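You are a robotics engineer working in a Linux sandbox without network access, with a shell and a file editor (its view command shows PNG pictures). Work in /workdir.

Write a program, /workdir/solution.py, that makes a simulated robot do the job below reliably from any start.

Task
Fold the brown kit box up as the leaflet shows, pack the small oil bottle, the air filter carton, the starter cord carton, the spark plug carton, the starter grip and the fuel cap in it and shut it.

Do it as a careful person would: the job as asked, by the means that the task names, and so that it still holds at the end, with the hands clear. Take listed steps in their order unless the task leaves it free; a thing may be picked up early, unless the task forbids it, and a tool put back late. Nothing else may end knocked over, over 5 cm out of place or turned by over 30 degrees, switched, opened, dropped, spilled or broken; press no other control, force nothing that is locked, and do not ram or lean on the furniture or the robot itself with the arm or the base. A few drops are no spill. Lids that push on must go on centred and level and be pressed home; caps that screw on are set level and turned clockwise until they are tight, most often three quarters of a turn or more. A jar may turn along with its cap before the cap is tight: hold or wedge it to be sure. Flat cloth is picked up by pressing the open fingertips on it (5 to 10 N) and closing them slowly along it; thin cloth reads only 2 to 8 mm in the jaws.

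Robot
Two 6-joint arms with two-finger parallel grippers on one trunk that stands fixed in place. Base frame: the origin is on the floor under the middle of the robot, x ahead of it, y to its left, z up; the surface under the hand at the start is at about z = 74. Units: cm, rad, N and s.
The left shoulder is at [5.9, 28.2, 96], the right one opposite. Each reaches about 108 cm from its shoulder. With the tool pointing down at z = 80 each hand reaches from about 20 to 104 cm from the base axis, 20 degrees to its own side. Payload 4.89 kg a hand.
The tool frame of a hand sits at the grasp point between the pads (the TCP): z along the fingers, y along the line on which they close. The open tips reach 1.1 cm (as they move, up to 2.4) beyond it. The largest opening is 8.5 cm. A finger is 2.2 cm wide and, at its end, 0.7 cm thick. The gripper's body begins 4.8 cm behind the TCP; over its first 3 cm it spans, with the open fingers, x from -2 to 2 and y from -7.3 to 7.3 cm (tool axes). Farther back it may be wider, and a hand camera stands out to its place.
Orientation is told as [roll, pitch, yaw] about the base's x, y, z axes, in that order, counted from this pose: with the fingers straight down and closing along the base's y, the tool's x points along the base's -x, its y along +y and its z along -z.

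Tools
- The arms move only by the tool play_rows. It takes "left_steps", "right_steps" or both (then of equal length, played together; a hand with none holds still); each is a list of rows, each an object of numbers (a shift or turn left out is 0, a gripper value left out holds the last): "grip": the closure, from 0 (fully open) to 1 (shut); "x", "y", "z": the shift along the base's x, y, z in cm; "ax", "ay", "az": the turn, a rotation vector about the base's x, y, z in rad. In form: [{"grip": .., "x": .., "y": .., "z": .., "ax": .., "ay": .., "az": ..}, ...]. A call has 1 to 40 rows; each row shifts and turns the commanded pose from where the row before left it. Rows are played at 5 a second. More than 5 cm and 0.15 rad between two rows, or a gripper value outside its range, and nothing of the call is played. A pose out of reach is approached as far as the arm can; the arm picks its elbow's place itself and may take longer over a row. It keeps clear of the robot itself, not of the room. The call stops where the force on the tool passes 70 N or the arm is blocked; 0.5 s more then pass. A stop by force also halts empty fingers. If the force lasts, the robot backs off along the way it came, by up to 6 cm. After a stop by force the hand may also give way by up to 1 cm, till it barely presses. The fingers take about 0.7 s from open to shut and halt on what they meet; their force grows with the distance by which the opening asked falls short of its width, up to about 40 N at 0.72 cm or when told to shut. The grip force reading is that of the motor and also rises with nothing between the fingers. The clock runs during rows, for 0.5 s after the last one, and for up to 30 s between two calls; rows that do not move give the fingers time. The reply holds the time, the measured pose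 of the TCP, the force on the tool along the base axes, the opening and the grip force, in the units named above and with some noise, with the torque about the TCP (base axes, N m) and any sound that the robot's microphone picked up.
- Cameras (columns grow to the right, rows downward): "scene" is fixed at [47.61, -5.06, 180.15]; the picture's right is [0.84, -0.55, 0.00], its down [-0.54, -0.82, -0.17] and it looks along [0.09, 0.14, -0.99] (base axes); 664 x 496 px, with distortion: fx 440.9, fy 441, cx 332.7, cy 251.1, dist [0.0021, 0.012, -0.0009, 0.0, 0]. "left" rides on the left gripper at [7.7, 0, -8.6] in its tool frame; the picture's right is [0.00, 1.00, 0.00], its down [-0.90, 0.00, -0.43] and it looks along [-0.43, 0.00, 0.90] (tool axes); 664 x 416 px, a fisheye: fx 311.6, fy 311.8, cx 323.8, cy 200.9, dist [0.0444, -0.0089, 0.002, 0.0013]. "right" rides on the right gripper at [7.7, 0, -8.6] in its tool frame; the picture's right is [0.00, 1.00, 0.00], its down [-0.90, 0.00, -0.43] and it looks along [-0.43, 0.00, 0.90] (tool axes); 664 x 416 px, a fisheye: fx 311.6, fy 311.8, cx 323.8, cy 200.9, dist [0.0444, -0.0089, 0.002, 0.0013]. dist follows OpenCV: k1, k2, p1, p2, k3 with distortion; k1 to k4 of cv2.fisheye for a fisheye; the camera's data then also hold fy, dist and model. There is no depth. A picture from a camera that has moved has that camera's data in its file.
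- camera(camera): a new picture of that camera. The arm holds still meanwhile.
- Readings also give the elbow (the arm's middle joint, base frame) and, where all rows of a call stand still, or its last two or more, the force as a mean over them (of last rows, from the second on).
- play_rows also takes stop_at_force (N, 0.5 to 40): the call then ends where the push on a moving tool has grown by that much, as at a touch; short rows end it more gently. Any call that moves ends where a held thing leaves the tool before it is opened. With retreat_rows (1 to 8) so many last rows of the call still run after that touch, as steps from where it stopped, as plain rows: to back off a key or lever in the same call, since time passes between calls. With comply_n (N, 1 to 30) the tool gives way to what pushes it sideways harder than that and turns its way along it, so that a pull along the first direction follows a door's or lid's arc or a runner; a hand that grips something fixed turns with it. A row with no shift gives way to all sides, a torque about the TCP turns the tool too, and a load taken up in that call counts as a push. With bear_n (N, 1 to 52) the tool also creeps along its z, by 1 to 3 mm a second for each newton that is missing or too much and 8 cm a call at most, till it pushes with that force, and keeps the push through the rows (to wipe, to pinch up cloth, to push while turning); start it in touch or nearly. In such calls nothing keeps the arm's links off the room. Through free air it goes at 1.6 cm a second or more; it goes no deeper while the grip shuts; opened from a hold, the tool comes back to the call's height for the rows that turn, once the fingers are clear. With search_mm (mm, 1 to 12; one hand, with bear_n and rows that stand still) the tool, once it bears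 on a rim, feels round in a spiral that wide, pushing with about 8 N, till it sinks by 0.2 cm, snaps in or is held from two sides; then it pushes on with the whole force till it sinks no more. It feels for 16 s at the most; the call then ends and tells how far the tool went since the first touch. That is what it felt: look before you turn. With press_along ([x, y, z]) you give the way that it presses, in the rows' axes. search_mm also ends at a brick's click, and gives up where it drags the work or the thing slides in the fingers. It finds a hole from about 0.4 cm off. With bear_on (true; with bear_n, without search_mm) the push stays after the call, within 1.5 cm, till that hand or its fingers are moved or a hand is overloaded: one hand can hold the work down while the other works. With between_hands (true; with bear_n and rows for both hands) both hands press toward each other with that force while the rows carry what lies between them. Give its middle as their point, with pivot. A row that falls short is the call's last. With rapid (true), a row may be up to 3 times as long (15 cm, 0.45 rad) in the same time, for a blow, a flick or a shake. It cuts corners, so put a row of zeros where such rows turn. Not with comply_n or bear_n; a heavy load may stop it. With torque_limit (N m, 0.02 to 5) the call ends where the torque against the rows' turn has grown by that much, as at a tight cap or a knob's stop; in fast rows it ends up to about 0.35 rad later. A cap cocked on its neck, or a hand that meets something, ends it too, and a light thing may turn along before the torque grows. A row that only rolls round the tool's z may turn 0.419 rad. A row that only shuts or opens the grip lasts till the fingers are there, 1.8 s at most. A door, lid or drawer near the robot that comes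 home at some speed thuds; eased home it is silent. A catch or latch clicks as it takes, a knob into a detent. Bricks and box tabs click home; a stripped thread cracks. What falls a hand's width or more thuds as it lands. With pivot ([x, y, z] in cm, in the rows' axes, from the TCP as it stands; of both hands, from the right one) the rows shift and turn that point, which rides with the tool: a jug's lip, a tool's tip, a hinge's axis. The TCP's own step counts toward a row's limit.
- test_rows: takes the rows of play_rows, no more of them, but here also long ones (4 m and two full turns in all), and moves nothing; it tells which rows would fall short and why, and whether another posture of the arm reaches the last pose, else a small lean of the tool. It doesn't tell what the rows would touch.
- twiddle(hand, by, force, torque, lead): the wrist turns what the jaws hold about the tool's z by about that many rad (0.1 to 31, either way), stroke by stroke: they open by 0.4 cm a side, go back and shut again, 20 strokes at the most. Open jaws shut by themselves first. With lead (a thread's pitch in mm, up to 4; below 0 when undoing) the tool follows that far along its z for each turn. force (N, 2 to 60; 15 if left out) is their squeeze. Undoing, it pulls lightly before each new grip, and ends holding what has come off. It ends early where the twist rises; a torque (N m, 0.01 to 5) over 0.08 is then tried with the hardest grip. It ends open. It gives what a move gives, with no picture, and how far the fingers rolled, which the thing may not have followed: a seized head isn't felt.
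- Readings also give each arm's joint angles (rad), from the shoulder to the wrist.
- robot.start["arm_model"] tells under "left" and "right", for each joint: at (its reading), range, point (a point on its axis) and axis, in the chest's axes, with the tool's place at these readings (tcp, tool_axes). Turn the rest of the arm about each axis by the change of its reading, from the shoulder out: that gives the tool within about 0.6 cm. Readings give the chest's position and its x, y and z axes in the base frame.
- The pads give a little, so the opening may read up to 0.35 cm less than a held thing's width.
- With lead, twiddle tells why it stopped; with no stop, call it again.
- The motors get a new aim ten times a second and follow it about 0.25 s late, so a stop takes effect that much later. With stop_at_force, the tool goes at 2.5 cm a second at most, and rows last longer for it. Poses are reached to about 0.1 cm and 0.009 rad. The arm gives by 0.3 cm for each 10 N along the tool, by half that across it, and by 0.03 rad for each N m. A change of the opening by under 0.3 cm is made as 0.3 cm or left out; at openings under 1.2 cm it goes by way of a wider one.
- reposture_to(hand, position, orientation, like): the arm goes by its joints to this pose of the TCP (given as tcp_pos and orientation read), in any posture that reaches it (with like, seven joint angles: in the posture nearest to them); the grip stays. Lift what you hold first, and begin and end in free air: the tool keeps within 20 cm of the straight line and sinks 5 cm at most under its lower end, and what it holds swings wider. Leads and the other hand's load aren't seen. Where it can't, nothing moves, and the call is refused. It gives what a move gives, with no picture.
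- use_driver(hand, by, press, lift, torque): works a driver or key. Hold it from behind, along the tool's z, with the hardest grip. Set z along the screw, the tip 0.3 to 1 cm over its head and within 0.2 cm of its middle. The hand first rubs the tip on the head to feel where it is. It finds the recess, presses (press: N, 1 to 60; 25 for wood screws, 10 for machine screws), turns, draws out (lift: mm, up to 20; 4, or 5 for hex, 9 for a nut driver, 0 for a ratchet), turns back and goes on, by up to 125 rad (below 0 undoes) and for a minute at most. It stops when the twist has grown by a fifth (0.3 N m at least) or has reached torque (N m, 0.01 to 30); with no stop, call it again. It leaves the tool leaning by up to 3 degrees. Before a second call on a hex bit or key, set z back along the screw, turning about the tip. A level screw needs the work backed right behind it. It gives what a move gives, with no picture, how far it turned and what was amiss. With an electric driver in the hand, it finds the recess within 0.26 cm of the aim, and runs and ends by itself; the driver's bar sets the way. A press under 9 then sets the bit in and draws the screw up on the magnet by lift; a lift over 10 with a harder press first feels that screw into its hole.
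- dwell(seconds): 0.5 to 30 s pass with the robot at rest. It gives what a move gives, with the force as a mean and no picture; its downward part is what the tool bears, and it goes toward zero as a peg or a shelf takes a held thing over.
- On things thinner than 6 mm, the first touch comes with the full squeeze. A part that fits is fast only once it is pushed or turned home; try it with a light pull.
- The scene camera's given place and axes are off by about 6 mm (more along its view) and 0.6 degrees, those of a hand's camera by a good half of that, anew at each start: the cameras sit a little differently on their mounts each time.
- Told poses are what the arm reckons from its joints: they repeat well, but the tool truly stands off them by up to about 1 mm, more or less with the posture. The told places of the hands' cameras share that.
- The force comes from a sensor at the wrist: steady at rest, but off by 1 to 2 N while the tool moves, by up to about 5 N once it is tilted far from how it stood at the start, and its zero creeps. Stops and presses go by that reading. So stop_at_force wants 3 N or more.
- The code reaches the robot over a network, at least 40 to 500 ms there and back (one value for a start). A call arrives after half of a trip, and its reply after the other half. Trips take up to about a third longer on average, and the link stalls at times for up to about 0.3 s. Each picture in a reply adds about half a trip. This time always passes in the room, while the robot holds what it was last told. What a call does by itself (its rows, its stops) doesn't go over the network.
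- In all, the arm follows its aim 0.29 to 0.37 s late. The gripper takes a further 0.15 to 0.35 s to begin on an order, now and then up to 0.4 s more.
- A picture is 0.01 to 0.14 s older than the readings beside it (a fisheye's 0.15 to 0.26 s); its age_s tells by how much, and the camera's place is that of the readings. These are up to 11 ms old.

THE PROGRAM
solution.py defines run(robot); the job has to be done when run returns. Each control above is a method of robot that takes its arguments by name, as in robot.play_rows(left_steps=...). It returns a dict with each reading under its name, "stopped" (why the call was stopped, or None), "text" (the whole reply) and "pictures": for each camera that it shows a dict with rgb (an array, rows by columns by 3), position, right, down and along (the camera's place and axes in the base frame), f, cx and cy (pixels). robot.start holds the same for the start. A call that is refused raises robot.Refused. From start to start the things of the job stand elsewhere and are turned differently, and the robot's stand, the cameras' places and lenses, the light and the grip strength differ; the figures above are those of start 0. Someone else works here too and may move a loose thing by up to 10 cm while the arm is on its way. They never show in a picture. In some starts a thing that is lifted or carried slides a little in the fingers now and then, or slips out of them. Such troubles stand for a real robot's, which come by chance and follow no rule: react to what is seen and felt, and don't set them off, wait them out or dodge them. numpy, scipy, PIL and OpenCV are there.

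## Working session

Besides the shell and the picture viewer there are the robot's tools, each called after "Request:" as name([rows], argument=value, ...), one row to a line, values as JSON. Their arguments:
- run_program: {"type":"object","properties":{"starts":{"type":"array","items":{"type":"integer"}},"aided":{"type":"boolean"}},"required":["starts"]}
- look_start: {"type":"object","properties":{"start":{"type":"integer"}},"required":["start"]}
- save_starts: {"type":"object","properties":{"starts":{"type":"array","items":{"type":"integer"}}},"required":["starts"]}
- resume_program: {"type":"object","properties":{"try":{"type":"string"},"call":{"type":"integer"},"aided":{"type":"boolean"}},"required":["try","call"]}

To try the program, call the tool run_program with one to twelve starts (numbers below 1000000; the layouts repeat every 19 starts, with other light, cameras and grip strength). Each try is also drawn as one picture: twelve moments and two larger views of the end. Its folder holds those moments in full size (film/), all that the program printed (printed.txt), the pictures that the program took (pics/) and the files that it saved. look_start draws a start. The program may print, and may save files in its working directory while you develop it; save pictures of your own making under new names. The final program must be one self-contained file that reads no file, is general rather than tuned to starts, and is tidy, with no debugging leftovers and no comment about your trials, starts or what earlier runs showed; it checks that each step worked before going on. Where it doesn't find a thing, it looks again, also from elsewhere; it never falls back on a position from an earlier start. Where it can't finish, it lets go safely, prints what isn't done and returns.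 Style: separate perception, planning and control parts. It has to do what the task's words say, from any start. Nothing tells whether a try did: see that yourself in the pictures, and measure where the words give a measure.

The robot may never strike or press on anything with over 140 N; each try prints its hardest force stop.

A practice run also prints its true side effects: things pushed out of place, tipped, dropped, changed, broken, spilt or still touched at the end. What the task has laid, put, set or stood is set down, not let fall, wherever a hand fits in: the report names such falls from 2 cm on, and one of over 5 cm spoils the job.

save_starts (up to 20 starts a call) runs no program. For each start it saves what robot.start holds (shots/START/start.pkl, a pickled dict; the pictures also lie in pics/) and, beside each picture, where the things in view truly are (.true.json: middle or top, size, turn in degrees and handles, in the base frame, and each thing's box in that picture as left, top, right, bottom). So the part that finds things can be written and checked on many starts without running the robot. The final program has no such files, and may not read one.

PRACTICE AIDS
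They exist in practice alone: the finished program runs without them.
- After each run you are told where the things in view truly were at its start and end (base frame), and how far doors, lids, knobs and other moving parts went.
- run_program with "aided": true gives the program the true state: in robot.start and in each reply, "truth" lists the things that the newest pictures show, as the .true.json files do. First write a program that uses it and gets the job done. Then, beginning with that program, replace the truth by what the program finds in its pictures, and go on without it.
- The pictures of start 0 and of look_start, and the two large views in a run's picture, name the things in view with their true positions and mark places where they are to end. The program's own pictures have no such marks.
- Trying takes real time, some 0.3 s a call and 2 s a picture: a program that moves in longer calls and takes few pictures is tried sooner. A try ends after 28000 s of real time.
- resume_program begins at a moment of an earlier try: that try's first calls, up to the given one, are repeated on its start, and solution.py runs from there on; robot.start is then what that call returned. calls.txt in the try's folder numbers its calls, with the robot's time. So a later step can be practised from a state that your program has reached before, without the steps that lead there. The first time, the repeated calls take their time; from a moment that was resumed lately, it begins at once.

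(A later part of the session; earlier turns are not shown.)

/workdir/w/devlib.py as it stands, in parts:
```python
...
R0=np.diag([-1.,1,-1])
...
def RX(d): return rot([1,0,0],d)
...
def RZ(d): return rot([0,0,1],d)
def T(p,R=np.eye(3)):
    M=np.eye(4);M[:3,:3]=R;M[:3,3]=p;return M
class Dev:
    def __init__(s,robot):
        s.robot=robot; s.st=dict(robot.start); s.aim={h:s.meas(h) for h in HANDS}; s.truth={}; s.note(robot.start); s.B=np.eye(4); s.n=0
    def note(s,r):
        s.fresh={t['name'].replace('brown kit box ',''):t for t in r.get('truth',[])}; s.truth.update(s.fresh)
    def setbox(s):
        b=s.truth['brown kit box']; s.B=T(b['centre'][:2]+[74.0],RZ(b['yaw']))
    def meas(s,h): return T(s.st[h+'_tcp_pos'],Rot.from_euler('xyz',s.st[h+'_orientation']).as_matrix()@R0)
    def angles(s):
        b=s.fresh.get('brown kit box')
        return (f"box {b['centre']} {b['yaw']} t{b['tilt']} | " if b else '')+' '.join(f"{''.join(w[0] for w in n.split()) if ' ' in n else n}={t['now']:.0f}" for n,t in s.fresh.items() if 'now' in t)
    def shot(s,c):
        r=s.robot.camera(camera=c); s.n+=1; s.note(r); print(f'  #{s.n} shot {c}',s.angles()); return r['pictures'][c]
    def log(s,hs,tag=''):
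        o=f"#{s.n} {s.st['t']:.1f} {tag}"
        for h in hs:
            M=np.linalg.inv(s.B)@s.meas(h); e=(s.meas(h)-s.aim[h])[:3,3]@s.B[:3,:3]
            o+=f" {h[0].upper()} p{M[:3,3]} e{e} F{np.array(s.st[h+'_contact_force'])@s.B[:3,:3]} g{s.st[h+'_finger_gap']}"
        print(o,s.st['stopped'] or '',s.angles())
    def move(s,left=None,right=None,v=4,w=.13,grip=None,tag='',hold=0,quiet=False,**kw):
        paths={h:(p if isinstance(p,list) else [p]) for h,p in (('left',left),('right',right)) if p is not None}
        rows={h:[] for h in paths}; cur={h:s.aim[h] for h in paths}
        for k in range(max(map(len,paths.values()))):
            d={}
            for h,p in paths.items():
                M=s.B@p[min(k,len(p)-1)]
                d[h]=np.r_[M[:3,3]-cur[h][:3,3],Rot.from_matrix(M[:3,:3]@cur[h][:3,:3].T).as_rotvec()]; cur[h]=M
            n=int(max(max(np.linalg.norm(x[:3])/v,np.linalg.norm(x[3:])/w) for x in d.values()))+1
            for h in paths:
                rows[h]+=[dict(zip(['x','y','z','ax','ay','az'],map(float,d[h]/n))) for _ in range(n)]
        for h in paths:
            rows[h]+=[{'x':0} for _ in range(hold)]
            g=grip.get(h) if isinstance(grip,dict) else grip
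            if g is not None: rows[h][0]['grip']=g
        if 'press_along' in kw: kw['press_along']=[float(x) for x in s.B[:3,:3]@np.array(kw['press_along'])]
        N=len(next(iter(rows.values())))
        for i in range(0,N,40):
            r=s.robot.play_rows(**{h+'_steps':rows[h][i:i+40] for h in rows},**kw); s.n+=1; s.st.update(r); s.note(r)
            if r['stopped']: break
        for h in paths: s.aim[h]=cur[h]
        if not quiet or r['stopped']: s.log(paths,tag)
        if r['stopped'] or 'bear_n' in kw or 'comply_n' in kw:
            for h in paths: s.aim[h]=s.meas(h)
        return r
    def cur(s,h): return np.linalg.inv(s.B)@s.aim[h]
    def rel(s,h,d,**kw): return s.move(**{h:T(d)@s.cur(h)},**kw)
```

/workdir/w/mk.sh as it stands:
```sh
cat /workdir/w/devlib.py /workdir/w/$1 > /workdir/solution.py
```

```bash
cd /workdir; cat $(ls -d runs/* | tail -1)/printed.txt | cut -c1-260
```

```text
#1 2.6  L p[18.09 -2.05 11.94] e[ 0.09 -0.05 -0.06] F[-0.51 -0.06  0.4 ] g0.0 R p[ 0.07 11.95 12.02] e[ 0.07 -0.05  0.02] F[-1.21 -0.12  0.  ] g0.0  box [68.8, 8.1, 74.1] -176.0 t0 | bw=-0 rs=0 lid=0 rfe=-0 rbe=0 lbe=0 rlw=0 llw=0
#2 7.4  R p[ 0.03 11.96  2.6 ] e[ 0.03 -0.04  1.6 ] F[-1.15 -0.72  1.6 ] g0.0 stopped in row 3 (right hand): the force on the tool changed by as much as was asked; the commanded pose now lies on the row's line, as far along as the tool got box [68.8, 8.1, 74.1
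t: 7.4
left_tcp_pos: [50.63, 8.88, 85.97]
left_orientation: [0.0, -0.001, 0.072]
left_contact_force: [0.5, 0.3, 0.3]
left_moment: [-0.03, 0.07, 0.01]
left_finger_gap: 0.0
left_gripper_force: 15.0
left_joint angles: [0.396, 0.346, 0.0, 1.944, 2.293, 1.571, 0.468]
left_elbow: [19.01, 35.79, 136.01]
right_tcp_pos: [69.6, -3.83, 76.6]
right_orientation: [0.434, 0.002, 0.072]
right_contact_force: [1.1, 0.8, 1.6]
right_moment: [-0.01, 0.17, 0.08]
right_finger_gap: 0.0
right_gripper_force: 20.5
right_joint angles: [0.218, 0.812, 0.0, 1.531, 2.41, 1.141, 0.162]
right_elbow: [35.99, -34.61, 125.2]
right joints allow a turn about the tool's z of: [2.793, -3.142]
chest position: [-0.01, -0.01, 96.0]
chest axes: [[1.0, 0.0, 0.0], [0.0, 1.0, 0.0], [0.0, 0.0, 1.0]]
stopped in row 3 (right hand): the force on the tool changed by as much as was asked; the commanded pose now lies on the row's line, as far along as the tool got
#3 9.5  R p[ 0.03 11.96  2.55] e[0.   0.   0.25] F[-0.34 -0.58  6.3 ] g0.0  box [68.8, 8.1, 74.1] -176.0 t0 | bw=-0 lid=0 rs=0 rbe=0 lbe=0 rlw=0 llw=0 rfe=-0
#4 11.1  R p[ 0.03 11.96  2.55] e[0.   0.   0.25] F[-0.33 -0.48  6.3 ] g0.0  box [68.8, 8.1, 74.1] -176.0 t0 | bw=-0 lid=0 rs=0 rbe=0 lbe=0 rlw=0 llw=0 rfe=-0
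#5 12.7  R p[ 0.03 11.96  2.55] e[0.   0.   0.25] F[-0.13 -0.39  6.3 ] g0.0  box [68.8, 8.1, 74.1] -176.0 t0 | bw=-0 lid=0 rs=0 rbe=0 lbe=0 rlw=0 llw=0 rfe=-0
#6 14.3  R p[ 0.03 11.96  2.55] e[0.   0.   0.25] F[-0.55 -0.66  6.  ] g0.0  box [68.8, 8.1, 74.1] -176.0 t0 | bw=-0 lid=0 rs=0 rbe=0 lbe=0 rlw=0 llw=0 rfe=-0
#7 15.9  R p[ 0.03 11.96  2.56] e[0.   0.   0.16] F[-0.45 -0.67  5.5 ] g0.0  box [68.8, 8.1, 74.1] -176.0 t0 | bw=-0 lid=0 rs=0 rbe=0 lbe=0 rlw=0 llw=0 rfe=-0
#8 17.5  R p[ 0.02 11.96  2.56] e[-0.01  0.    0.26] F[ 0.14 -0.91  6.6 ] g0.0  box [68.8, 8.1, 74.1] -176.0 t0 | bw=-0 lid=0 rs=0 rbe=0 lbe=0 rlw=0 llw=0 rfe=-0
#9 18.9  L p[18.13 -2.08  4.02] e[ 0.13 -0.08  0.02] F[-0.48  0.33  0.4 ] g0.0  box [68.8, 8.1, 74.1] -176.0 t0 | bw=-0 rs=0 lid=0 rfe=-0 rbe=0 lbe=0 rlw=0 llw=0
#10 23.2  L p[18.11 -2.09  2.41] e[ 0.11 -0.09  1.41] F[-0.09  0.11  0.6 ] g0.0 stopped in row 18 (left hand): the force on the tool changed by as much as was asked; the commanded pose now lies on the row's line, as far along as the tool got box [68.8, 8.1, 74
#11 24.8  L p[18.11 -2.09  2.41] e[0. 0. 0.] F[0.  0.  0.4] g0.0  box [68.8, 8.1, 74.1] -176.0 t0 | bw=-0 rs=0 lid=0 rfe=-0 rbe=0 lbe=0 rlw=0 llw=0
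#12 26.4  L p[18.11 -2.09  2.41] e[ 0.    0.   -0.05] F[-0.1   0.01  0.4 ] g0.0  box [68.8, 8.1, 74.1] -176.0 t0 | bw=-0 rs=0 lid=0 rfe=-0 rbe=0 lbe=0 rlw=0 llw=0
#13 28.0  L p[18.11 -2.09  2.52] e[0.   0.   0.01] F[ 0.06 -0.61  0.5 ] g0.0  box [68.8, 8.1, 74.1] -176.0 t0 | bw=-0 rs=0 lid=0 rfe=-0 rbe=0 lbe=0 rlw=0 llw=0
#14 29.6  L p[18.11 -2.09  2.52] e[ 0.    0.   -0.04] F[-0.21 -0.19  0.7 ] g0.0  box [68.8, 8.1, 74.1] -176.0 t0 | bw=-0 rs=0 lid=0 rfe=-0 rbe=0 lbe=0 rlw=0 llw=0
  #15 shot left box [68.8, 8.1, 74.1] -176.0 t0 | bw=-0 rs=0 lid=0 rfe=-0 rbe=0 lbe=0 rlw=0 llw=0
#16 34.9  L p[15.98 -2.16  2.58] e[-0.13 -0.07  0.02] F[ 1.78 -0.33  0.6 ] g0.0  box [69.6, 8.0, 74.1] -178.0 t0 | bw=-0 rs=0 lid=0 rfe=0 rbe=0 lbe=0 rlw=0 llw=0
#17 36.5  L p[15.98 -2.15  2.58] e[-0.13 -0.06  0.02] F[ 1.35 -0.8   0.7 ] g0.0  box [69.6, 8.0, 74.1] -178.0 t0 | bw=-0 rs=-0 lid=0 rfe=0 rbe=0 lbe=0 rlw=0 llw=0
#18 38.3 5 L p[15.93 -2.08  2.97] e[-0.16  0.01 -0.03] F[0.31 0.08 0.4 ] g0.0  box [69.6, 8.0, 74.1] -178.0 t0 | bw=-0 rs=1 lid=0 rfe=0 rbe=0 lbe=0 rlw=0 llw=0
#19 40.1 10 L p[15.9  -2.03  3.39] e[-0.13  0.05 -0.06] F[-0.11 -0.19  0.1 ] g0.0  box [69.6, 8.0, 74.1] -178.0 t0 | bw=-0 rs=1 lid=0 rfe=0 rbe=0 lbe=0 rlw=0 llw=0
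#20 41.9 15 L p[15.85 -2.11  3.86] e[-0.08 -0.02 -0.02] F[ 0.29 -0.12  0.1 ] g0.0  box [69.6, 8.0, 74.1] -178.0 t0 | bw=-0 rs=1 lid=0 rfe=0 rbe=0 lbe=0 rlw=0 llw=0
#21 43.7 20 L p[15.72 -2.12  4.24] e[-0.08 -0.03 -0.06] F[ 0.29 -0.22 -0.2 ] g0.0  box [69.6, 8.0, 74.1] -178.0 t0 | bw=-0 rs=1 lid=0 rfe=0 rbe=0 lbe=0 rlw=0 llw=0
#22 45.5 25 L p[15.53 -2.08  4.72] e[-0.1   0.01  0.  ] F[ 0.57 -0.44  0.1 ] g0.0  box [69.6, 8.0, 74.1] -178.0 t0 | bw=-0 rs=1 lid=0 rfe=0 rbe=0 lbe=0 rlw=0 llw=0
#23 47.4 30 L p[15.31 -2.07  5.08] e[-0.11  0.02 -0.03] F[-0.04 -0.6   0.  ] g0.0  box [69.6, 8.0, 74.1] -178.0 t0 | bw=-0 rs=1 lid=0 rfe=0 rbe=0 lbe=0 rlw=0 llw=0
#24 49.2 35 L p[15.06 -2.1   5.49] e[-0.13 -0.01  0.  ] F[ 0.58 -0.34 -0.1 ] g0.0  box [69.6, 8.0, 74.1] -178.0 t0 | bw=-0 rs=1 lid=0 rfe=0 rbe=0 lbe=0 rlw=0 llw=0
#25 51.0 40 L p[14.81 -2.09  5.79] e[-0.1   0.   -0.05] F[ 0.08 -0.31  0.1 ] g0.0  box [69.6, 8.0, 74.1] -178.0 t0 | bw=-0 rs=1 lid=0 rfe=0 rbe=0 lbe=0 rlw=0 llw=0
#26 52.8 45 L p[14.45 -2.1   6.18] e[-0.17 -0.01  0.01] F[-0.11 -0.19  0.4 ] g0.0  box [69.6, 8.0, 74.1] -178.0 t0 | bw=-0 rs=1 lid=0 rfe=0 rbe=0 lbe=0 rlw=0 llw=0
  #27 shot left box [69.6, 8.0, 74.1] -178.0 t0 | bw=-0 rs=1 lid=0 rfe=0 rbe=0 lbe=0 rlw=0 llw=0
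  #28 shot right box [69.6, 8.0, 74.1] -178.0 t0 | bw=-0 rs=1 lid=0 rfe=0 rbe=0 lbe=0 rlw=0 llw=0
  #29 shot scene box [69.6, 8.0, 74.1] -178.0 t0 | bw=-0 rs=1 lid=0 rfe=0 rbe=0 lbe=0 rlw=0 llw=0
```

```bash
cd /workdir; python3 - <<'E'
s=open('w/devlib.py').read()
s=s.replace("class Dev:","LOG=open('log.txt','w')\ndef print(*a):\n    LOG.write(' '.join(map(str,a))+'\\n'); LOG.flush()\nclass Dev:")
s=s.replace("print(o,s.st['stopped'] or '',s.angles())","a=s.angles(); print(o,(s.st['stopped'] or '')[:90],a if a!=getattr(s,'la','') else ''); s.la=a")
open('w/devlib.py','w').write(s)
E
cat > w/e2.py <<'E'
def run(robot):
    D=Dev(robot); D.setbox()
    Rd=RZ(180)@R0   # tool down, base yaw ~0
    D.move(left=T([18,0,8],Rd),right=T([-5,0,8],RX(-30)@Rd),grip=1)
    D.move(left=T([17.6,0,2.46],Rd),right=T([-5,0,2.0],RX(-30)@Rd),v=2)
    D.shot('left')
    r=D.rel('left',[-1.5,0,0],v=.1,stop_at_force=4)
    r=D.rel('left',[0,0,0],hold=1)
    p=D.cur('left')[:3,3]
    arc=lambda a:T(p+5.1*np.array([np.cos(np.radians(a))-1,0,np.sin(np.radians(a))])-[.05,0,0],Rd)
    for a in (3,6,10,20,30,45):
        D.move(left=arc(a),v=.3,hold=1,tag=str(a))
    D.shot('left')
    back=T([19,0,5],Rd)
    D.move(left=back,tag='back')
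    def tip(a,r=3.5):
        a=np.radians(a); q=np.array([10.65+r*np.cos(a)+.15*np.sin(a),0,.15+r*np.sin(a)-.15*np.cos(a)])
        return q
    # finger face pushes the top edge up to 90
    D.move(left=T([17.5,0,2.6],Rd))
    D.move(left=[T([10.65+5.1*np.cos(np.radians(a))+1.25,0,2.6+(a-45)/45*2.5],Rd) for a in (45,60,75,90)],v=.7,hold=2,tag='90')
    D.move(left=back,tag='back')
    robot.dwell(seconds=3); D.rel('left',[0,0,0])
    D.move(left=[T([12,0,5.5],Rd)]+[T(tip(a)+[1.1,0,2.4],Rd) for a in (105,120,135)],v=.7,hold=2,tag='135')
    D.move(left=T([15,0,8],Rd),tag='back')
    D.move(left=[T([13,0,6],Rd)]+[T(tip(a)+[1.1,0,2.4],Rd) for a in (105,135,150,165,175)],v=.7,hold=2,tag='175')
    D.move(left=T([15,0,9],Rd),tag='back')
    robot.dwell(seconds=5); D.rel('left',[0,0,0])
    D.shot('scene')
E
sh w/mk.sh e2.py
```

```text
(no output)
```

Request:
run_program(starts=[1], aided=true)

```text
start 1: the program ran to its end; ended at 48 s after 25 calls; force stops 0; side effects: kit box is still touched; picture: runs/004_start1/film.png
truly, at the start (base frame, cm): brown kit box middle [68.8, 8.1, 74.1], turned -176.0 degrees; small oil bottle middle [52.2, -22.7, 75.0], turned 149.0 degrees; brown kit box inside top [68.8, 8.0, 74.3], turned -176.0 degrees; air filter carton middle [66.3, 44.5, 75.0], turned 85.0 degrees; starter cord carton middle [68.0, 34.6, 75.0], turned 164.0 degrees; spark plug carton middle [53.7, 37.6, 75.1], turned 40.0 degrees; starter grip middle [59.1, -34.7, 74.9], turned 82.0 degrees; fuel cap middle [86.4, -24.9, 75.0], turned 152.0 degrees; brown kit box lid flap middle [70.9, -22.5, 74.1], turned to 0.0 degrees (shut 90.0, open 0.0); brown kit box right lid wing middle [58.1, -13.9, 74.1], turned to 0.0 degrees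 (shut 90.0, open 0.0); brown kit box lid middle [70.2, -12.7, 74.1], turned to 0.0 degrees (shut 90.0, open 0.0); brown kit box left lid wing middle [82.4, -12.2, 74.1], turned to 0.0 degrees (shut 90.0, open 0.0); brown kit box inner wall middle [67.7, 24.6, 74.1], turned to -0.0 degrees (shut 90.0, open 0.0); brown kit box back wall middle [69.5, -2.6, 74.1], turned to -0.0 degrees (shut 90.0, open 0.0); brown kit box right back ear middle [56.3, -3.4, 74.1], turned to 0.0 degrees (shut 90.0, open 0.0); brown kit box wall top middle [67.9, 21.7, 74.1], turned to -0.0 degrees (shut 90.0, open 0.0)
truly, at the end (base frame, cm): brown kit box middle [70.4, 8.3, 74.1], turned -176.0 degrees; small oil bottle middle [52.2, -22.7, 75.0], turned 149.0 degrees; brown kit box inside top [70.4, 8.1, 74.3], turned -176.0 degrees; air filter carton middle [66.3, 44.5, 75.0], turned 85.0 degrees; starter cord carton middle [68.0, 34.6, 75.0], turned 164.0 degrees; spark plug carton middle [53.7, 37.6, 75.1], turned 40.0 degrees; starter grip middle [59.1, -34.7, 74.9], turned 82.0 degrees; brown kit box right side middle [57.2, 7.4, 74.2], turned to 1.2 degrees (shut 90.0, open 0.0); brown kit box left side middle [83.6, 9.1, 74.2], turned to 0.0 degrees (shut 90.0, open 0.0); brown kit box back wall middle [71.1, -2.4, 74.1], turned to 0.0 degrees (shut 90.0, open 0.0); brown kit box front wall middle [69.7, 19.0, 74.1], turned to 0.0 degrees (shut 90.0, open 0.0); brown kit box right back ear middle [57.9, -3.2, 74.2], turned to 0.0 degrees (shut 90.0, open 0.0); brown kit box wall top middle [69.5, 21.9, 74.2], turned to -0.0 degrees (shut 90.0, open 0.0); brown kit box right front ear middle [56.5, 18.1, 74.2], turned to 0.0 degrees (shut 90.0, open 0.0); brown kit box left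 back ear middle [84.3, -1.5, 74.2], turned to 0.0 degrees (shut 90.0, open 0.0); brown kit box left front ear middle [82.9, 19.9, 74.2], turned to -0.0 degrees (shut 90.0, open 0.0)
truly, parts that move: brown kit box lid flap turns from 90 (shut) to 0 (open) degrees: 0 at the start, 0 to 0 on the way, 0 at the end; brown kit box right lid wing turns from 90 (shut) to 0 (open) degrees: 0 at the start, 0 to 0 on the way, 0 at the end; brown kit box lid turns from 90 (shut) to 0 (open) degrees: 0 at the start, 0 to 0 on the way, 0 at the end; brown kit box left lid wing turns from 90 (shut) to 0 (open) degrees: 0 at the start, 0 to 0 on the way, 0 at the end; brown kit box inner wall turns from 90 (shut) to 0 (open) degrees: -0 at the start, -0 to -0 on the way, -0 at the end; brown kit box back wall turns from 90 (shut) to 0 (open) degrees: -0 at the start, -0 to -0 on the way, 0 at the end; brown kit box right back ear turns from 90 (shut) to 0 (open) degrees: 0 at the start, 0 to 0 on the way, 0 at the end; brown kit box wall top turns from 90 (shut) to 0 (open) degrees: -0 at the start, -0 to -0 on the way, -0 at the end
```

```bash
cd /workdir; R=$(ls -d runs/* | tail -1); ls $R; cat $R/log.txt | cut -c1-260
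```

```text
calls.txt
film
film.png
log.txt
pics
printed.txt
solution.py
#1 2.8  L p[18.03  0.01  7.99] e[ 0.03  0.01 -0.01] F[-0.32 -0.28  0.5 ] g0.0 R p[-4.96 -0.06  8.02] e[ 0.04 -0.06  0.02] F[-1.66 -0.79 -0.1 ] g0.0  box [68.8, 8.1, 74.1] -176.0 t0 | rs=0 ls=0 rbe=0 fw=-0 rfe=-0 bw=-0 lfe=-0 lbe=0
#2 4.4  L p[17.64  0.04  2.54] e[0.04 0.04 0.08] F[ 0.09 -0.11  0.5 ] g0.0 R p[-4.98 -0.03  2.45] e[ 0.02 -0.03  0.45] F[1.23 0.42 9.3 ] g0.0  box [68.8, 8.2, 74.1] -176.0 t0 | rs=0 ls=0 rbe=0 rfe=0 fw=0 bw=0 lbe=0 lfe=0
  #3 shot left box [68.8, 8.2, 74.1] -176.0 t0 | rs=0 ls=0 rbe=0 rfe=0 fw=0 bw=0 lbe=0 lfe=0
#4 7.9  L p[16.72 -0.03  2.5 ] e[ 0.62 -0.03  0.04] F[0.71 0.15 0.3 ] g0.0 stopped in row 13 (left hand): the force on the tool changed by as much as was asked; the  box [68.9, 8.2, 74.1] -176.0 t0 | rs=-0 ls=0 rbe=0 rfe=0 bw=0 fw=0 lbe=0 lfe=0
#5 9.1  L p[16.74 -0.03  2.5 ] e[ 0.02 -0.    0.  ] F[ 0.59 -0.14  0.3 ] g0.0  
#6 10.3 3 L p[16.67 -0.06  2.71] e[ 0.   -0.04 -0.06] F[ 0.29 -0.22  0.2 ] g0.0  box [68.9, 8.2, 74.1] -176.0 t0 | rs=0 ls=0 rbe=0 rfe=0 bw=0 fw=0 lbe=0 lfe=0
#7 11.5 6 L p[16.61  0.01  3.01] e[-0.03  0.04 -0.02] F[ 0.19 -0.11  0.3 ] g0.0  
#8 12.9 10 L p[16.64  0.01  3.38] e[ 0.05  0.04 -0.01] F[ 0.41  0.17 -0.2 ] g0.0  
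#9 14.6 20 L p[16.39 -0.02  4.22] e[ 0.03  0.   -0.02] F[ 0.14 -0.81 -0.1 ] g0.0  
#10 16.2 30 L p[16.03 -0.05  5.08] e[ 0.04 -0.02  0.03] F[ 0.01  0.2  -0.1 ] g0.0  box [68.9, 8.2, 74.1] -176.0 t0 | rs=0 ls=0 bw=0 fw=0 rbe=0 rfe=0 lbe=0 lfe=0
#11 18.2 45 L p[15.24  0.02  6.07] e[ 0.06  0.04 -0.04] F[ 0.07 -0.41  0.3 ] g0.0  
  #12 shot left box [68.9, 8.2, 74.1] -176.0 t0 | rs=0 ls=0 bw=0 fw=0 rbe=0 rfe=0 lbe=0 lfe=0
#13 19.4 back L p[19.02 -0.03  4.98] e[ 0.02 -0.03 -0.02] F[-0.32 -0.28  0.1 ] g0.0  
#14 20.4  L p[17.52 -0.    2.57] e[ 0.02 -0.   -0.03] F[ 0.09 -0.21  0.3 ] g0.0  box [68.9, 8.2, 74.1] -176.0 t0 | rs=0 ls=0 rbe=0 rfe=0 bw=0 fw=0 lbe=0 lfe=0
#15 23.8 90 L p[11.9  -0.    5.08] e[-0.   -0.   -0.02] F[ 0.18 -0.31  0.2 ] g0.0  box [70.4, 8.3, 74.1] -176.0 t0 | rs=1 ls=0 bw=0 fw=0 rbe=0 rfe=0 wt=-0 lbe=0
#16 25.1 back L p[19.   -0.05  4.96] e[ 0.   -0.05 -0.04] F[-0.33 -0.48  0.5 ] g0.0  
#17 29.7  L p[19.   -0.03  4.98] e[ 0.   -0.03 -0.02] F[-0.23 -0.39  0.7 ] g0.0  
#18 34.3 135 L p[9.47 0.04 5.17] e[0.08 0.04 0.04] F[-0.22 -0.29  0.7 ] g0.0  
#19 35.5 back L p[15.07  0.01  7.96] e[ 0.07  0.01 -0.04] F[-0.54 -0.56  0.6 ] g0.0  
#20 40.0 175 L p[ 8.37 -0.01  3.06] e[ 0.09 -0.01  0.06] F[-0.01 -0.2   0.7 ] g0.0  box [70.4, 8.3, 74.1] -176.0 t0 | rs=1 ls=0 rbe=0 bw=0 fw=0 rfe=0 wt=-0 lbe=0
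#21 41.4 back L p[15.08  0.02  9.02] e[0.08 0.02 0.02] F[-0.11 -0.09  0.1 ] g0.0  box [70.4, 8.3, 74.1] -176.0 t0 | rs=1 ls=0 bw=0 fw=0 rbe=0 wt=-0 rfe=0 lbe=0
#22 48.0  L p[15.07  0.03  9.01] e[0.07 0.03 0.01] F[-0.2   0.01  0.2 ] g0.0  
  #23 shot scene box [70.4, 8.3, 74.1] -176.0 t0 | rs=1 ls=0 bw=0 fw=0 rbe=0 wt=-0 rfe=0 lbe=0
```

```bash
cd /workdir; cat > w/e3.py <<'E'
def run(robot):
    D=Dev(robot); D.setbox()
    Rd=RZ(180)@R0   # tool down, base yaw ~0
    D.move(left=T([18,0,8],Rd),right=T([-5,0,8],RX(-20)@Rd),grip=1)
    D.move(left=T([17.3,0,2.42],Rd),right=T([-5,0,1.7],RX(-20)@Rd),v=2)
    D.log(['right'])
    for i in range(7):
        D.rel('left',[-.12,0,0],hold=1)
    D.log(['right'])
    p=D.cur('left')[:3,3]
    arc=lambda a:T(p+5.1*np.array([np.cos(np.radians(a))-1,0,np.sin(np.radians(a))]),Rd)
    for a in (3,6,10,20,30,45):
        D.move(left=arc(a),v=.3,tag=str(a))
    D.shot('left')
E
sh w/mk.sh e3.py
```

```text
(no output)
```

Request:
run_program(starts=[1], aided=true)

```text
start 1: the program ran to its end; ended at 21 s after 16 calls; force stops 0; side effects: kit box is still touched; picture: runs/005_start1/film.png
truly, at the start (base frame, cm): brown kit box middle [68.8, 8.1, 74.1], turned -176.0 degrees; small oil bottle middle [52.2, -22.7, 75.0], turned 149.0 degrees; brown kit box inside top [68.8, 8.0, 74.3], turned -176.0 degrees; air filter carton middle [66.3, 44.5, 75.0], turned 85.0 degrees; starter cord carton middle [68.0, 34.6, 75.0], turned 164.0 degrees; spark plug carton middle [53.7, 37.6, 75.1], turned 40.0 degrees; starter grip middle [59.1, -34.7, 74.9], turned 82.0 degrees; fuel cap middle [86.4, -24.9, 75.0], turned 152.0 degrees; brown kit box lid flap middle [70.9, -22.5, 74.1], turned to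 0.0 degrees (shut 90.0, open 0.0); brown kit box right lid wing middle [58.1, -13.9, 74.1], turned to 0.0 degrees (shut 90.0, open 0.0); brown kit box lid middle [70.2, -12.7, 74.1], turned to 0.0 degrees (shut 90.0, open 0.0); brown kit box left lid wing middle [82.4, -12.2, 74.1], turned to 0.0 degrees (shut 90.0, open 0.0); brown kit box inner wall middle [67.7, 24.6, 74.1], turned to -0.0 degrees (shut 90.0, open 0.0); brown kit box back wall middle [69.5, -2.6, 74.1], turned to -0.0 degrees (shut 90.0, open 0.0); brown kit box right back ear middle [56.3, -3.4, 74.1], turned to 0.0 degrees (shut 90.0, open 0.0); brown kit box wall top middle [67.9, 21.7, 74.1], turned to -0.0 degrees (shut 90.0, open 0.0)
truly, at the end (base frame, cm): brown kit box middle [69.0, 8.2, 74.1], turned -176.0 degrees; small oil bottle middle [52.2, -22.7, 75.0], turned 149.0 degrees; brown kit box inside top [69.0, 8.0, 74.3], turned -176.0 degrees; air filter carton middle [66.3, 44.5, 75.0], turned 85.0 degrees; starter cord carton middle [68.0, 34.6, 75.0], turned 164.0 degrees; spark plug carton middle [53.7, 37.6, 75.1], turned 40.0 degrees; starter grip middle [59.1, -34.7, 74.9], turned 82.0 degrees; brown kit box right side middle [55.8, 7.3, 74.2], turned to 0.4 degrees (shut 90.0, open 0.0); brown kit box left side middle [82.2, 9.1, 74.2], turned to 0.1 degrees (shut 90.0, open 0.0); brown kit box back wall middle [69.7, -2.5, 74.1], turned to 0.0 degrees (shut 90.0, open 0.0); brown kit box front wall middle [68.3, 18.9, 74.1], turned to 0.0 degrees (shut 90.0, open 0.0); brown kit box right back ear middle [56.5, -3.3, 74.2], turned to 0.1 degrees (shut 90.0, open 0.0); brown kit box right front ear middle [55.1, 18.0, 74.2], turned to -0.0 degrees (shut 90.0, open 0.0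); brown kit box left back ear middle [82.9, -1.6, 74.2], turned to 0.0 degrees (shut 90.0, open 0.0); brown kit box left front ear middle [81.4, 19.8, 74.2], turned to 0.0 degrees (shut 90.0, open 0.0); brown kit box wall top middle [68.1, 21.8, 74.2], turned to -0.0 degrees (shut 90.0, open 0.0)
truly, parts that move: brown kit box lid flap turns from 90 (shut) to 0 (open) degrees: 0 at the start, 0 to 0 on the way, 0 at the end; brown kit box right lid wing turns from 90 (shut) to 0 (open) degrees: 0 at the start, 0 to 0 on the way, 0 at the end; brown kit box lid turns from 90 (shut) to 0 (open) degrees: 0 at the start, 0 to 0 on the way, 0 at the end; brown kit box left lid wing turns from 90 (shut) to 0 (open) degrees: 0 at the start, 0 to 0 on the way, 0 at the end; brown kit box inner wall turns from 90 (shut) to 0 (open) degrees: -0 at the start, -0 to -0 on the way, -0 at the end; brown kit box back wall turns from 90 (shut) to 0 (open) degrees: -0 at the start, -0 to -0 on the way, 0 at the end; brown kit box right back ear turns from 90 (shut) to 0 (open) degrees: 0 at the start, 0 to 0.1 on the way, 0.1 at the end; brown kit box wall top turns from 90 (shut) to 0 (open) degrees: -0 at the start, -0 to -0 on the way, -0 at the end
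```

```bash
cd /workdir; R=$(ls -d runs/* | tail -1); cat $R/log.txt | cut -c1-260; ls $R/pics
```

```text
#1 2.8  L p[18.02  0.    7.97] e[ 0.02  0.   -0.03] F[-0.62 -0.26  0.7 ] g0.0 R p[-4.94  0.01  8.02] e[0.06 0.01 0.02] F[-1.42 -0.2   0.4 ] g0.0  box [68.8, 8.1, 74.1] -176.0 t0 | rs=0 ls=0 rbe=0 bw=-0 rfe=-0 fw=-0 lbe=0 lfe=-0
#2 4.4  L p[17.36  0.06  2.46] e[0.06 0.06 0.04] F[-0.11 -0.09  0.4 ] g0.0 R p[-4.97 -0.01  2.55] e[ 0.03 -0.01  0.85] F[ 3.2   1.28 15.9 ] g0.0  box [68.8, 8.2, 74.1] -176.0 t0 | rs=0 ls=0 rbe=0 rfe=-0 bw=0 fw=0 lbe=0 lfe=0
#2 4.4  R p[-4.97 -0.01  2.55] e[ 0.03 -0.01  0.85] F[ 3.2   1.28 15.9 ] g0.0  
#3 5.6  L p[17.28  0.06  2.48] e[0.1  0.06 0.06] F[0.21 0.19 0.3 ] g0.0  
#4 6.8  L p[17.14  0.04  2.52] e[0.08 0.04 0.1 ] F[ 0.27 -0.42  0.2 ] g0.0  
#5 8.1  L p[17.04  0.05  2.54] e[0.1  0.05 0.12] F[ 0.19 -0.21  0.3 ] g0.0  
#6 9.3  L p[16.86  0.03  2.51] e[0.04 0.03 0.09] F[0.01 0.1  0.6 ] g0.0  
#7 10.5  L p[16.8   0.06  2.53] e[0.1  0.06 0.11] F[1.92 0.27 0.9 ] g0.0  
#8 11.7  L p[16.79  0.06  2.51] e[0.21 0.06 0.09] F[ 3.98 -0.38  2.3 ] g0.0  box [68.8, 8.2, 74.1] -176.0 t0 | rs=-0 ls=0 rbe=0 rfe=-0 bw=0 fw=0 lbe=0 lfe=0
#9 12.9  L p[16.67  0.04  2.52] e[0.21 0.04 0.1 ] F[5.83 0.19 0.5 ] g0.0  box [68.9, 8.2, 74.1] -176.0 t0 | rs=0 ls=0 rbe=0 rfe=-0 bw=0 fw=0 lbe=0 lfe=0
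#9 12.9  R p[-5.07  0.    2.55] e[-0.07  0.    0.85] F[ 0.36  0.88 15.3 ] g0.0  
#10 13.9 3 L p[16.63 -0.01  2.68] e[ 0.18 -0.01 -0.01] F[ 5.    1.25 -0.7 ] g0.0  box [69.0, 8.2, 74.1] -176.0 t0 | rs=2 ls=0 rbe=0 rfe=-0 bw=0 fw=0 lbe=0 lfe=0
#11 14.9 6 L p[16.61  0.04  2.92] e[ 0.18  0.04 -0.03] F[ 5.03 -1.15 -1.  ] g0.0  box [69.0, 8.2, 74.1] -176.0 t0 | rs=4 ls=0 rbe=0 rfe=-0 bw=0 fw=0 lbe=0 lfe=0
#12 16.2 10 L p[16.39  0.09  3.41] e[0.   0.09 0.1 ] F[ 0.7  -0.05  0.2 ] g0.0  box [69.0, 8.2, 74.1] -176.0 t0 | rs=0 ls=0 rbe=0 rfe=-0 bw=0 fw=0 lbe=0 lfe=0
#13 17.6 20 L p[16.22  0.02  4.25] e[0.07 0.02 0.09] F[ 0.19 -0.21  0.1 ] g0.0  box [69.0, 8.2, 74.1] -176.0 t0 | rs=0 ls=0 rbe=0 bw=0 rfe=-0 fw=0 lbe=0 lfe=0
#14 19.0 30 L p[15.86  0.02  5.1 ] e[0.08 0.02 0.13] F[-0.18  0.31 -0.1 ] g0.0  box [69.0, 8.2, 74.1] -176.0 t0 | rs=0 ls=0 rbe=0 bw=0 fw=0 rfe=-0 lbe=0 lfe=0
#15 20.8 45 L p[15.03 -0.02  6.07] e[ 0.06 -0.02  0.04] F[ 0.07 -0.41  0.2 ] g0.0  box [69.0, 8.2, 74.1] -176.0 t0 | rs=0 ls=0 bw=0 fw=0 rbe=0 rfe=-0 lbe=0 lfe=0
  #16 shot left box [69.0, 8.2, 74.1] -176.0 t0 | rs=0 ls=0 bw=0 fw=0 rbe=0 rfe=-0 lbe=0 lfe=0
000_left.json
000_left.png
000_right.json
000_right.png
000_scene.json
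000_scene.png
019_left.json
019_left.png
```

```bash
cd /workdir; cat > w/e4.py <<'E'
def run(robot):
    D=Dev(robot); D.setbox()
    Rd=RZ(180)@R0   # tool down, base yaw ~0
    def both(x,z): return dict(left=T([x,0,z],Rd),right=T([-x,0,z],Rd))
    def path(l): return dict(left=[both(*q)['left'] for q in l],right=[both(*q)['right'] for q in l])
    D.move(**both(18,8),grip=1)
    D.move(**both(17.3,2.40),v=2)
    D.move(**both(16.4,2.40),v=.3)
    arc=lambda a,pre=.4:(10.65+1.1+5.1*np.cos(np.radians(a))-pre,2.40+5.1*np.sin(np.radians(a))*.9)
    for a in (6,15,30,45,60):
        D.move(**both(*arc(a)),v=.5,tag=str(a))
    D.shot('left')
    D.move(**both(17.5,4),v=2,tag='back')
    D.move(**both(12,5.5),v=1,tag='90')
    D.move(**both(17,5.5),v=2,tag='back')
    D.move(**path([(12,5.5),(9.3,5.0)]),v=1,tag='135')
    D.move(**both(16,6.5),v=2,tag='back')
    robot.dwell(seconds=3); D.rel('left',[0,0,0])
    D.shot('scene')
E
sh w/mk.sh e4.py
```

```text
(no output)
```

Request:
run_program(starts=[1], aided=true)

```text
start 1: the program ran to its end; ended at 26 s after 17 calls; force stops 0; side effects: none; picture: runs/006_start1/film.png
truly, at the start (base frame, cm): brown kit box middle [68.8, 8.1, 74.1], turned -176.0 degrees; small oil bottle middle [52.2, -22.7, 75.0], turned 149.0 degrees; brown kit box inside top [68.8, 8.0, 74.3], turned -176.0 degrees; air filter carton middle [66.3, 44.5, 75.0], turned 85.0 degrees; starter cord carton middle [68.0, 34.6, 75.0], turned 164.0 degrees; spark plug carton middle [53.7, 37.6, 75.1], turned 40.0 degrees; starter grip middle [59.1, -34.7, 74.9], turned 82.0 degrees; fuel cap middle [86.4, -24.9, 75.0], turned 152.0 degrees; brown kit box lid flap middle [70.9, -22.5, 74.1], turned to 0.0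 degrees (shut 90.0, open 0.0); brown kit box right lid wing middle [58.1, -13.9, 74.1], turned to 0.0 degrees (shut 90.0, open 0.0); brown kit box lid middle [70.2, -12.7, 74.1], turned to 0.0 degrees (shut 90.0, open 0.0); brown kit box left lid wing middle [82.4, -12.2, 74.1], turned to 0.0 degrees (shut 90.0, open 0.0); brown kit box inner wall middle [67.7, 24.6, 74.1], turned to -0.0 degrees (shut 90.0, open 0.0); brown kit box back wall middle [69.5, -2.6, 74.1], turned to -0.0 degrees (shut 90.0, open 0.0); brown kit box right back ear middle [56.3, -3.4, 74.1], turned to 0.0 degrees (shut 90.0, open 0.0); brown kit box wall top middle [67.9, 21.7, 74.1], turned to -0.0 degrees (shut 90.0, open 0.0)
truly, at the end (base frame, cm): brown kit box middle [68.8, 8.1, 74.1], turned -176.0 degrees; small oil bottle middle [52.2, -22.7, 75.0], turned 149.0 degrees; brown kit box inside top [68.8, 8.0, 74.3], turned -176.0 degrees; air filter carton middle [66.3, 44.5, 75.0], turned 85.0 degrees; starter cord carton middle [68.0, 34.6, 75.0], turned 164.0 degrees; spark plug carton middle [53.7, 37.6, 75.1], turned 40.0 degrees; starter grip middle [59.1, -34.7, 74.9], turned 82.0 degrees; fuel cap middle [86.4, -24.9, 75.0], turned 152.0 degrees; brown kit box left side middle [82.0, 9.0, 74.1], turned to 0.0 degrees (shut 90.0, open 0.0); brown kit box right side middle [55.6, 7.2, 74.1], turned to 0.0 degrees (shut 90.0, open 0.0); brown kit box left back ear middle [82.7, -1.6, 74.1], turned to 0.0 degrees (shut 90.0, open 0.0); brown kit box right front ear middle [54.9, 18.0, 74.1], turned to -0.0 degrees (shut 90.0, open 0.0); brown kit box right back ear middle [56.3, -3.4, 74.1], turned to 0.0 degrees (shut 90.0, open 0.0); brown kit box left front ear middle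 [81.2, 19.8, 74.1], turned to -0.0 degrees (shut 90.0, open 0.0); brown kit box back wall middle [69.5, -2.6, 74.1], turned to -0.0 degrees (shut 90.0, open 0.0); box leaflet middle [100.2, 1.4, 87.3], turned -91.0 degrees
truly, parts that move: brown kit box lid flap turns from 90 (shut) to 0 (open) degrees: 0 at the start, 0 to 0 on the way, 0 at the end; brown kit box right lid wing turns from 90 (shut) to 0 (open) degrees: 0 at the start, 0 to 0 on the way, 0 at the end; brown kit box lid turns from 90 (shut) to 0 (open) degrees: 0 at the start, 0 to 0 on the way, 0 at the end; brown kit box left lid wing turns from 90 (shut) to 0 (open) degrees: 0 at the start, 0 to 0 on the way, 0 at the end; brown kit box inner wall turns from 90 (shut) to 0 (open) degrees: -0 at the start, -0 to -0 on the way, -0 at the end; brown kit box back wall turns from 90 (shut) to 0 (open) degrees: -0 at the start, -0 to -0 on the way, -0 at the end; brown kit box right back ear turns from 90 (shut) to 0 (open) degrees: 0 at the start, 0 to 0 on the way, 0 at the end; brown kit box wall top turns from 90 (shut) to 0 (open) degrees: -0 at the start, -0 to -0 on the way, -0 at the end
```

```bash
cd /workdir; R=$(ls -d runs/* | tail -1); cat $R/log.txt | cut -c1-300; ls $R/pics
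```

```text
#1 2.9  L p[16.73 -2.4  10.02] e[-1.27 -2.4   2.02] F[-0.1   0.01  0.5 ] g0.0 R p[-15.42   3.34   9.59] e[2.58 3.34 1.59] F[ 0.19 -0.11  0.2 ] g0.0  box [68.8, 8.1, 74.1] -176.0 t0 | ls=0 rs=0 lbe=0 rfe=-0 rbe=0 lfe=-0 bw=-0
#2 4.3  L p[16.04 -2.42  4.43] e[-1.26 -2.42  2.03] F[-0.23 -0.39  0.4 ] g0.0 R p[-14.79   3.38   4.01] e[2.51 3.38 1.61] F[ 0.29 -0.12  0.3 ] g0.0  
#3 5.7  L p[15.11 -2.38  4.44] e[-1.29 -2.38  2.04] F[0.71 0.05 0.5 ] g0.0 R p[-13.9    3.35   3.99] e[2.5  3.35 1.59] F[ 0.2  -0.01 -0.1 ] g0.0  
#4 6.7 6 L p[15.11 -2.4   4.91] e[-1.31 -2.4   2.03] F[ 0.47 -0.43 -0.3 ] g0.0 R p[-13.87   3.35   4.51] e[2.55 3.35 1.63] F[ 0.4  -0.03 -0.2 ] g0.0  
#5 7.9 15 L p[15.03 -2.41  5.61] e[-1.25 -2.41  2.02] F[-0.21 -0.19  0.  ] g0.0 R p[-13.74   3.35   5.14] e[2.54 3.35 1.55] F[0.13 0.39 0.1 ] g0.0  
#6 9.3 30 L p[14.54 -2.43  6.7 ] e[-1.23 -2.43  2.01] F[ 0.3  -0.02  0.2 ] g0.0 R p[-13.2    3.4    6.28] e[2.57 3.4  1.59] F[ 0.21  0.09 -0.2 ] g0.0  
#7 10.7 45 L p[13.69 -2.42  7.67] e[-1.26 -2.42  2.02] F[-0.02 -0.3  -0.2 ] g0.0 R p[-12.42   3.38   7.22] e[2.53 3.38 1.57] F[ 0.21  0.09 -0.2 ] g0.0  box [68.8, 8.1, 74.1] -176.0 t0 | rs=0 ls=0 lbe=0 rfe=-0 rbe=0 lfe=-0 bw=-0 fw=-0
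#8 12.2 60 L p[12.64 -2.39  8.37] e[-1.26 -2.39  1.99] F[ 0.57 -0.44  0.1 ] g0.0 R p[-11.38   3.35   7.91] e[2.52 3.35 1.53] F[-0.01 -0.2   0.  ] g0.0  box [68.8, 8.1, 74.1] -176.0 t0 | rs=0 ls=0 lbe=0 rfe=-0 rbe=0 bw=-0 lfe=-0 fw=-0
  #9 shot left box [68.8, 8.1, 74.1] -176.0 t0 | rs=0 ls=0 lbe=0 rfe=-0 rbe=0 bw=-0 lfe=-0 fw=-0
#10 13.8 back L p[16.24 -2.36  6.06] e[-1.26 -2.36  2.06] F[-0.43 -0.37  0.5 ] g0.0 R p[-14.92   3.4    5.55] e[2.58 3.4  1.55] F[ 0.1  -0.01 -0.1 ] g0.0  box [68.8, 8.1, 74.1] -176.0 t0 | ls=0 rs=0 lbe=0 rfe=-0 rbe=0 lfe=-0 bw=-0
#11 15.8 90 L p[10.8  -2.42  7.48] e[-1.2  -2.42  1.98] F[ 0.1  -0.01  0.1 ] g0.0 R p[-9.48  3.36  7.08] e[2.52 3.36 1.58] F[ 0.2  -0.01  0.2 ] g0.0  box [68.8, 8.1, 74.1] -176.0 t0 | rs=0 ls=0 lbe=0 rfe=-0 bw=-0 rbe=0 fw=-0 lfe=-0
#12 17.2 back L p[15.78 -2.42  7.49] e[-1.22 -2.42  1.99] F[-0.22 -0.29  0.4 ] g0.0 R p[-14.5    3.34   7.08] e[2.5  3.34 1.58] F[0.71 0.15 0.1 ] g0.0  box [68.8, 8.1, 74.1] -176.0 t0 | ls=0 rs=0 lbe=0 rfe=-0 rbe=0 lfe=-0 bw=-0
#13 19.8 135 L p[ 8.07 -2.36  6.99] e[-1.23 -2.36  1.99] F[ 0.09 -0.21  0.4 ] g0.0 R p[-6.76  3.37  6.61] e[2.54 3.37 1.61] F[-0.39  0.13 -0.3 ] g0.0  box [68.8, 8.1, 74.1] -176.0 t0 | rs=0 ls=0 lbe=0 bw=-0 rfe=-0 fw=-0 wt=-0 rbe=0
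#14 21.5 back L p[14.79 -2.38  8.51] e[-1.21 -2.38  2.01] F[-0.72 -0.25  0.  ] g0.0 R p[-13.47   3.32   8.08] e[2.53 3.32 1.58] F[ 0.48 -0.23 -0.3 ] g0.0  box [68.8, 8.1, 74.1] -176.0 t0 | ls=0 rs=0 lbe=0 rfe=-0 rbe=0 lfe=-0 bw=-0
#15 26.2  L p[14.78 -2.38  8.51] e[-1.22 -2.38  2.01] F[-0.83 -0.34  0.1 ] g0.0  
  #16 shot scene box [68.8, 8.1, 74.1] -176.0 t0 | ls=0 rs=0 lbe=0 rfe=-0 rbe=0 lfe=-0 bw=-0
000_left.json
000_left.png
000_right.json
000_right.png
000_scene.json
000_scene.png
011_left.json
011_left.png
021_scene.json
021_scene.png
```

```bash
cd /workdir; python3 - <<'E'
s=open('w/devlib.py').read()
s=s.replace("""            if r['stopped']: break
""","""            extra=r['text'].split('chest axes')[1].split('\\n')[1:]
            if extra and not r['stopped']: print('   !!',' / '.join(extra)[:400])
            if r['stopped']: break
""")
s=s.replace("""    def cur(s,h)""","""    def test(s,**paths):
        rows={}
        for h,p in paths.items():
            cur=s.aim[h]; rows[h+'_steps']=[]
            for M in (p if isinstance(p,list) else [p]):
                M=s.B@M; d=np.r_[M[:3,3]-cur[:3,3],Rot.from_matrix(M[:3,:3]@cur[:3,:3].T).as_rotvec()]; cur=M
                rows[h+'_steps'].append(dict(zip(['x','y','z','ax','ay','az'],map(float,d))))
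        return s.robot.test_rows(**rows)
    def cur(s,h)""")
open('w/devlib.py','w').write(s)
E
cat > w/e5.py <<'E'
import time
def run(robot):
    D=Dev(robot); D.setbox()
    Rd=RZ(180)@R0   # tool down, base yaw ~0
    for x in (18,12,8):
      for tilt in (0,15,30):
        for sg in (1,-1):
            t=time.time()
            r=D.test(left=[T([sg*20,-25,20],RX(tilt)@Rd),T([sg*x,0,4],RX(tilt)@Rd)],right=[T([-sg*20,25,20],RX(-tilt)@Rd),T([-sg*x,0,4],RX(-tilt)@Rd)])
            print(x,tilt,sg,round(time.time()-t,2),{k:v for k,v in r.items() if k!='truth'})
    D.move(left=T([18,0,8],Rd),right=T([-18,0,8],Rd))
    print(D.st['text'])
E
sh w/mk.sh e5.py
```

```text
(no output)
```

Request:
run_program(starts=[1], aided=true)

```text
start 1: the program ran to its end; ended at 5 s after 19 calls; force stops 0; side effects: none; picture: runs/007_start1/film.png
truly, at the start (base frame, cm): brown kit box middle [68.8, 8.1, 74.1], turned -176.0 degrees; small oil bottle middle [52.2, -22.7, 75.0], turned 149.0 degrees; brown kit box inside top [68.8, 8.0, 74.3], turned -176.0 degrees; air filter carton middle [66.3, 44.5, 75.0], turned 85.0 degrees; starter cord carton middle [68.0, 34.6, 75.0], turned 164.0 degrees; spark plug carton middle [53.7, 37.6, 75.1], turned 40.0 degrees; starter grip middle [59.1, -34.7, 74.9], turned 82.0 degrees; fuel cap middle [86.4, -24.9, 75.0], turned 152.0 degrees; brown kit box lid flap middle [70.9, -22.5, 74.1], turned to 0.0 degrees (shut 90.0, open 0.0); brown kit box right lid wing middle [58.1, -13.9, 74.1], turned to 0.0 degrees (shut 90.0, open 0.0); brown kit box lid middle [70.2, -12.7, 74.1], turned to 0.0 degrees (shut 90.0, open 0.0); brown kit box left lid wing middle [82.4, -12.2, 74.1], turned to 0.0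 degrees (shut 90.0, open 0.0); brown kit box inner wall middle [67.7, 24.6, 74.1], turned to -0.0 degrees (shut 90.0, open 0.0); brown kit box back wall middle [69.5, -2.6, 74.1], turned to -0.0 degrees (shut 90.0, open 0.0); brown kit box right back ear middle [56.3, -3.4, 74.1], turned to 0.0 degrees (shut 90.0, open 0.0); brown kit box wall top middle [67.9, 21.7, 74.1], turned to -0.0 degrees (shut 90.0, open 0.0)
truly, at the end (base frame, cm): brown kit box middle [68.8, 8.1, 74.1], turned -176.0 degrees; small oil bottle middle [52.2, -22.7, 75.0], turned 149.0 degrees; brown kit box inside top [68.8, 8.0, 74.3], turned -176.0 degrees; air filter carton middle [66.3, 44.5, 75.0], turned 85.0 degrees; starter cord carton middle [68.0, 34.6, 75.0], turned 164.0 degrees; spark plug carton middle [53.7, 37.6, 75.1], turned 40.0 degrees; starter grip middle [59.1, -34.7, 74.9], turned 82.0 degrees; fuel cap middle [86.4, -24.9, 75.0], turned 152.0 degrees; brown kit box left side middle [82.0, 9.0, 74.1], turned to 0.0 degrees (shut 90.0, open 0.0); brown kit box right side middle [55.6, 7.2, 74.1], turned to 0.0 degrees (shut 90.0, open 0.0); brown kit box left back ear middle [82.7, -1.6, 74.1], turned to 0.0 degrees (shut 90.0, open 0.0); brown kit box right front ear middle [54.9, 18.0, 74.1], turned to -0.0 degrees (shut 90.0, open 0.0); box leaflet middle [100.2, 1.4, 87.3], turned -91.0 degrees; brown kit box right back ear middle [56.3, -3.4, 74.1], turned to 0.0 degrees (shut 90.0, open 0.0); brown kit box left front ear middle [81.2, 19.8, 74.1], turned to -0.0 degrees (shut 90.0, open 0.0); brown kit box back wall middle [69.5, -2.6, 74.1], turned to -0.0 degrees (shut 90.0, open 0.0)
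truly, parts that move: brown kit box lid flap turns from 90 (shut) to 0 (open) degrees: 0 at the start, 0 to 0 on the way, 0 at the end; brown kit box right lid wing turns from 90 (shut) to 0 (open) degrees: 0 at the start, 0 to 0 on the way, 0 at the end; brown kit box lid turns from 90 (shut) to 0 (open) degrees: 0 at the start, 0 to 0 on the way, 0 at the end; brown kit box left lid wing turns from 90 (shut) to 0 (open) degrees: 0 at the start, 0 to 0 on the way, 0 at the end; brown kit box inner wall turns from 90 (shut) to 0 (open) degrees: -0 at the start, -0 to -0 on the way, -0 at the end; brown kit box back wall turns from 90 (shut) to 0 (open) degrees: -0 at the start, -0 to -0 on the way, -0 at the end; brown kit box right back ear turns from 90 (shut) to 0 (open) degrees: 0 at the start, 0 to 0 on the way, 0 at the end; brown kit box wall top turns from 90 (shut) to 0 (open) degrees: -0 at the start, -0 to -0 on the way, -0 at the end
```

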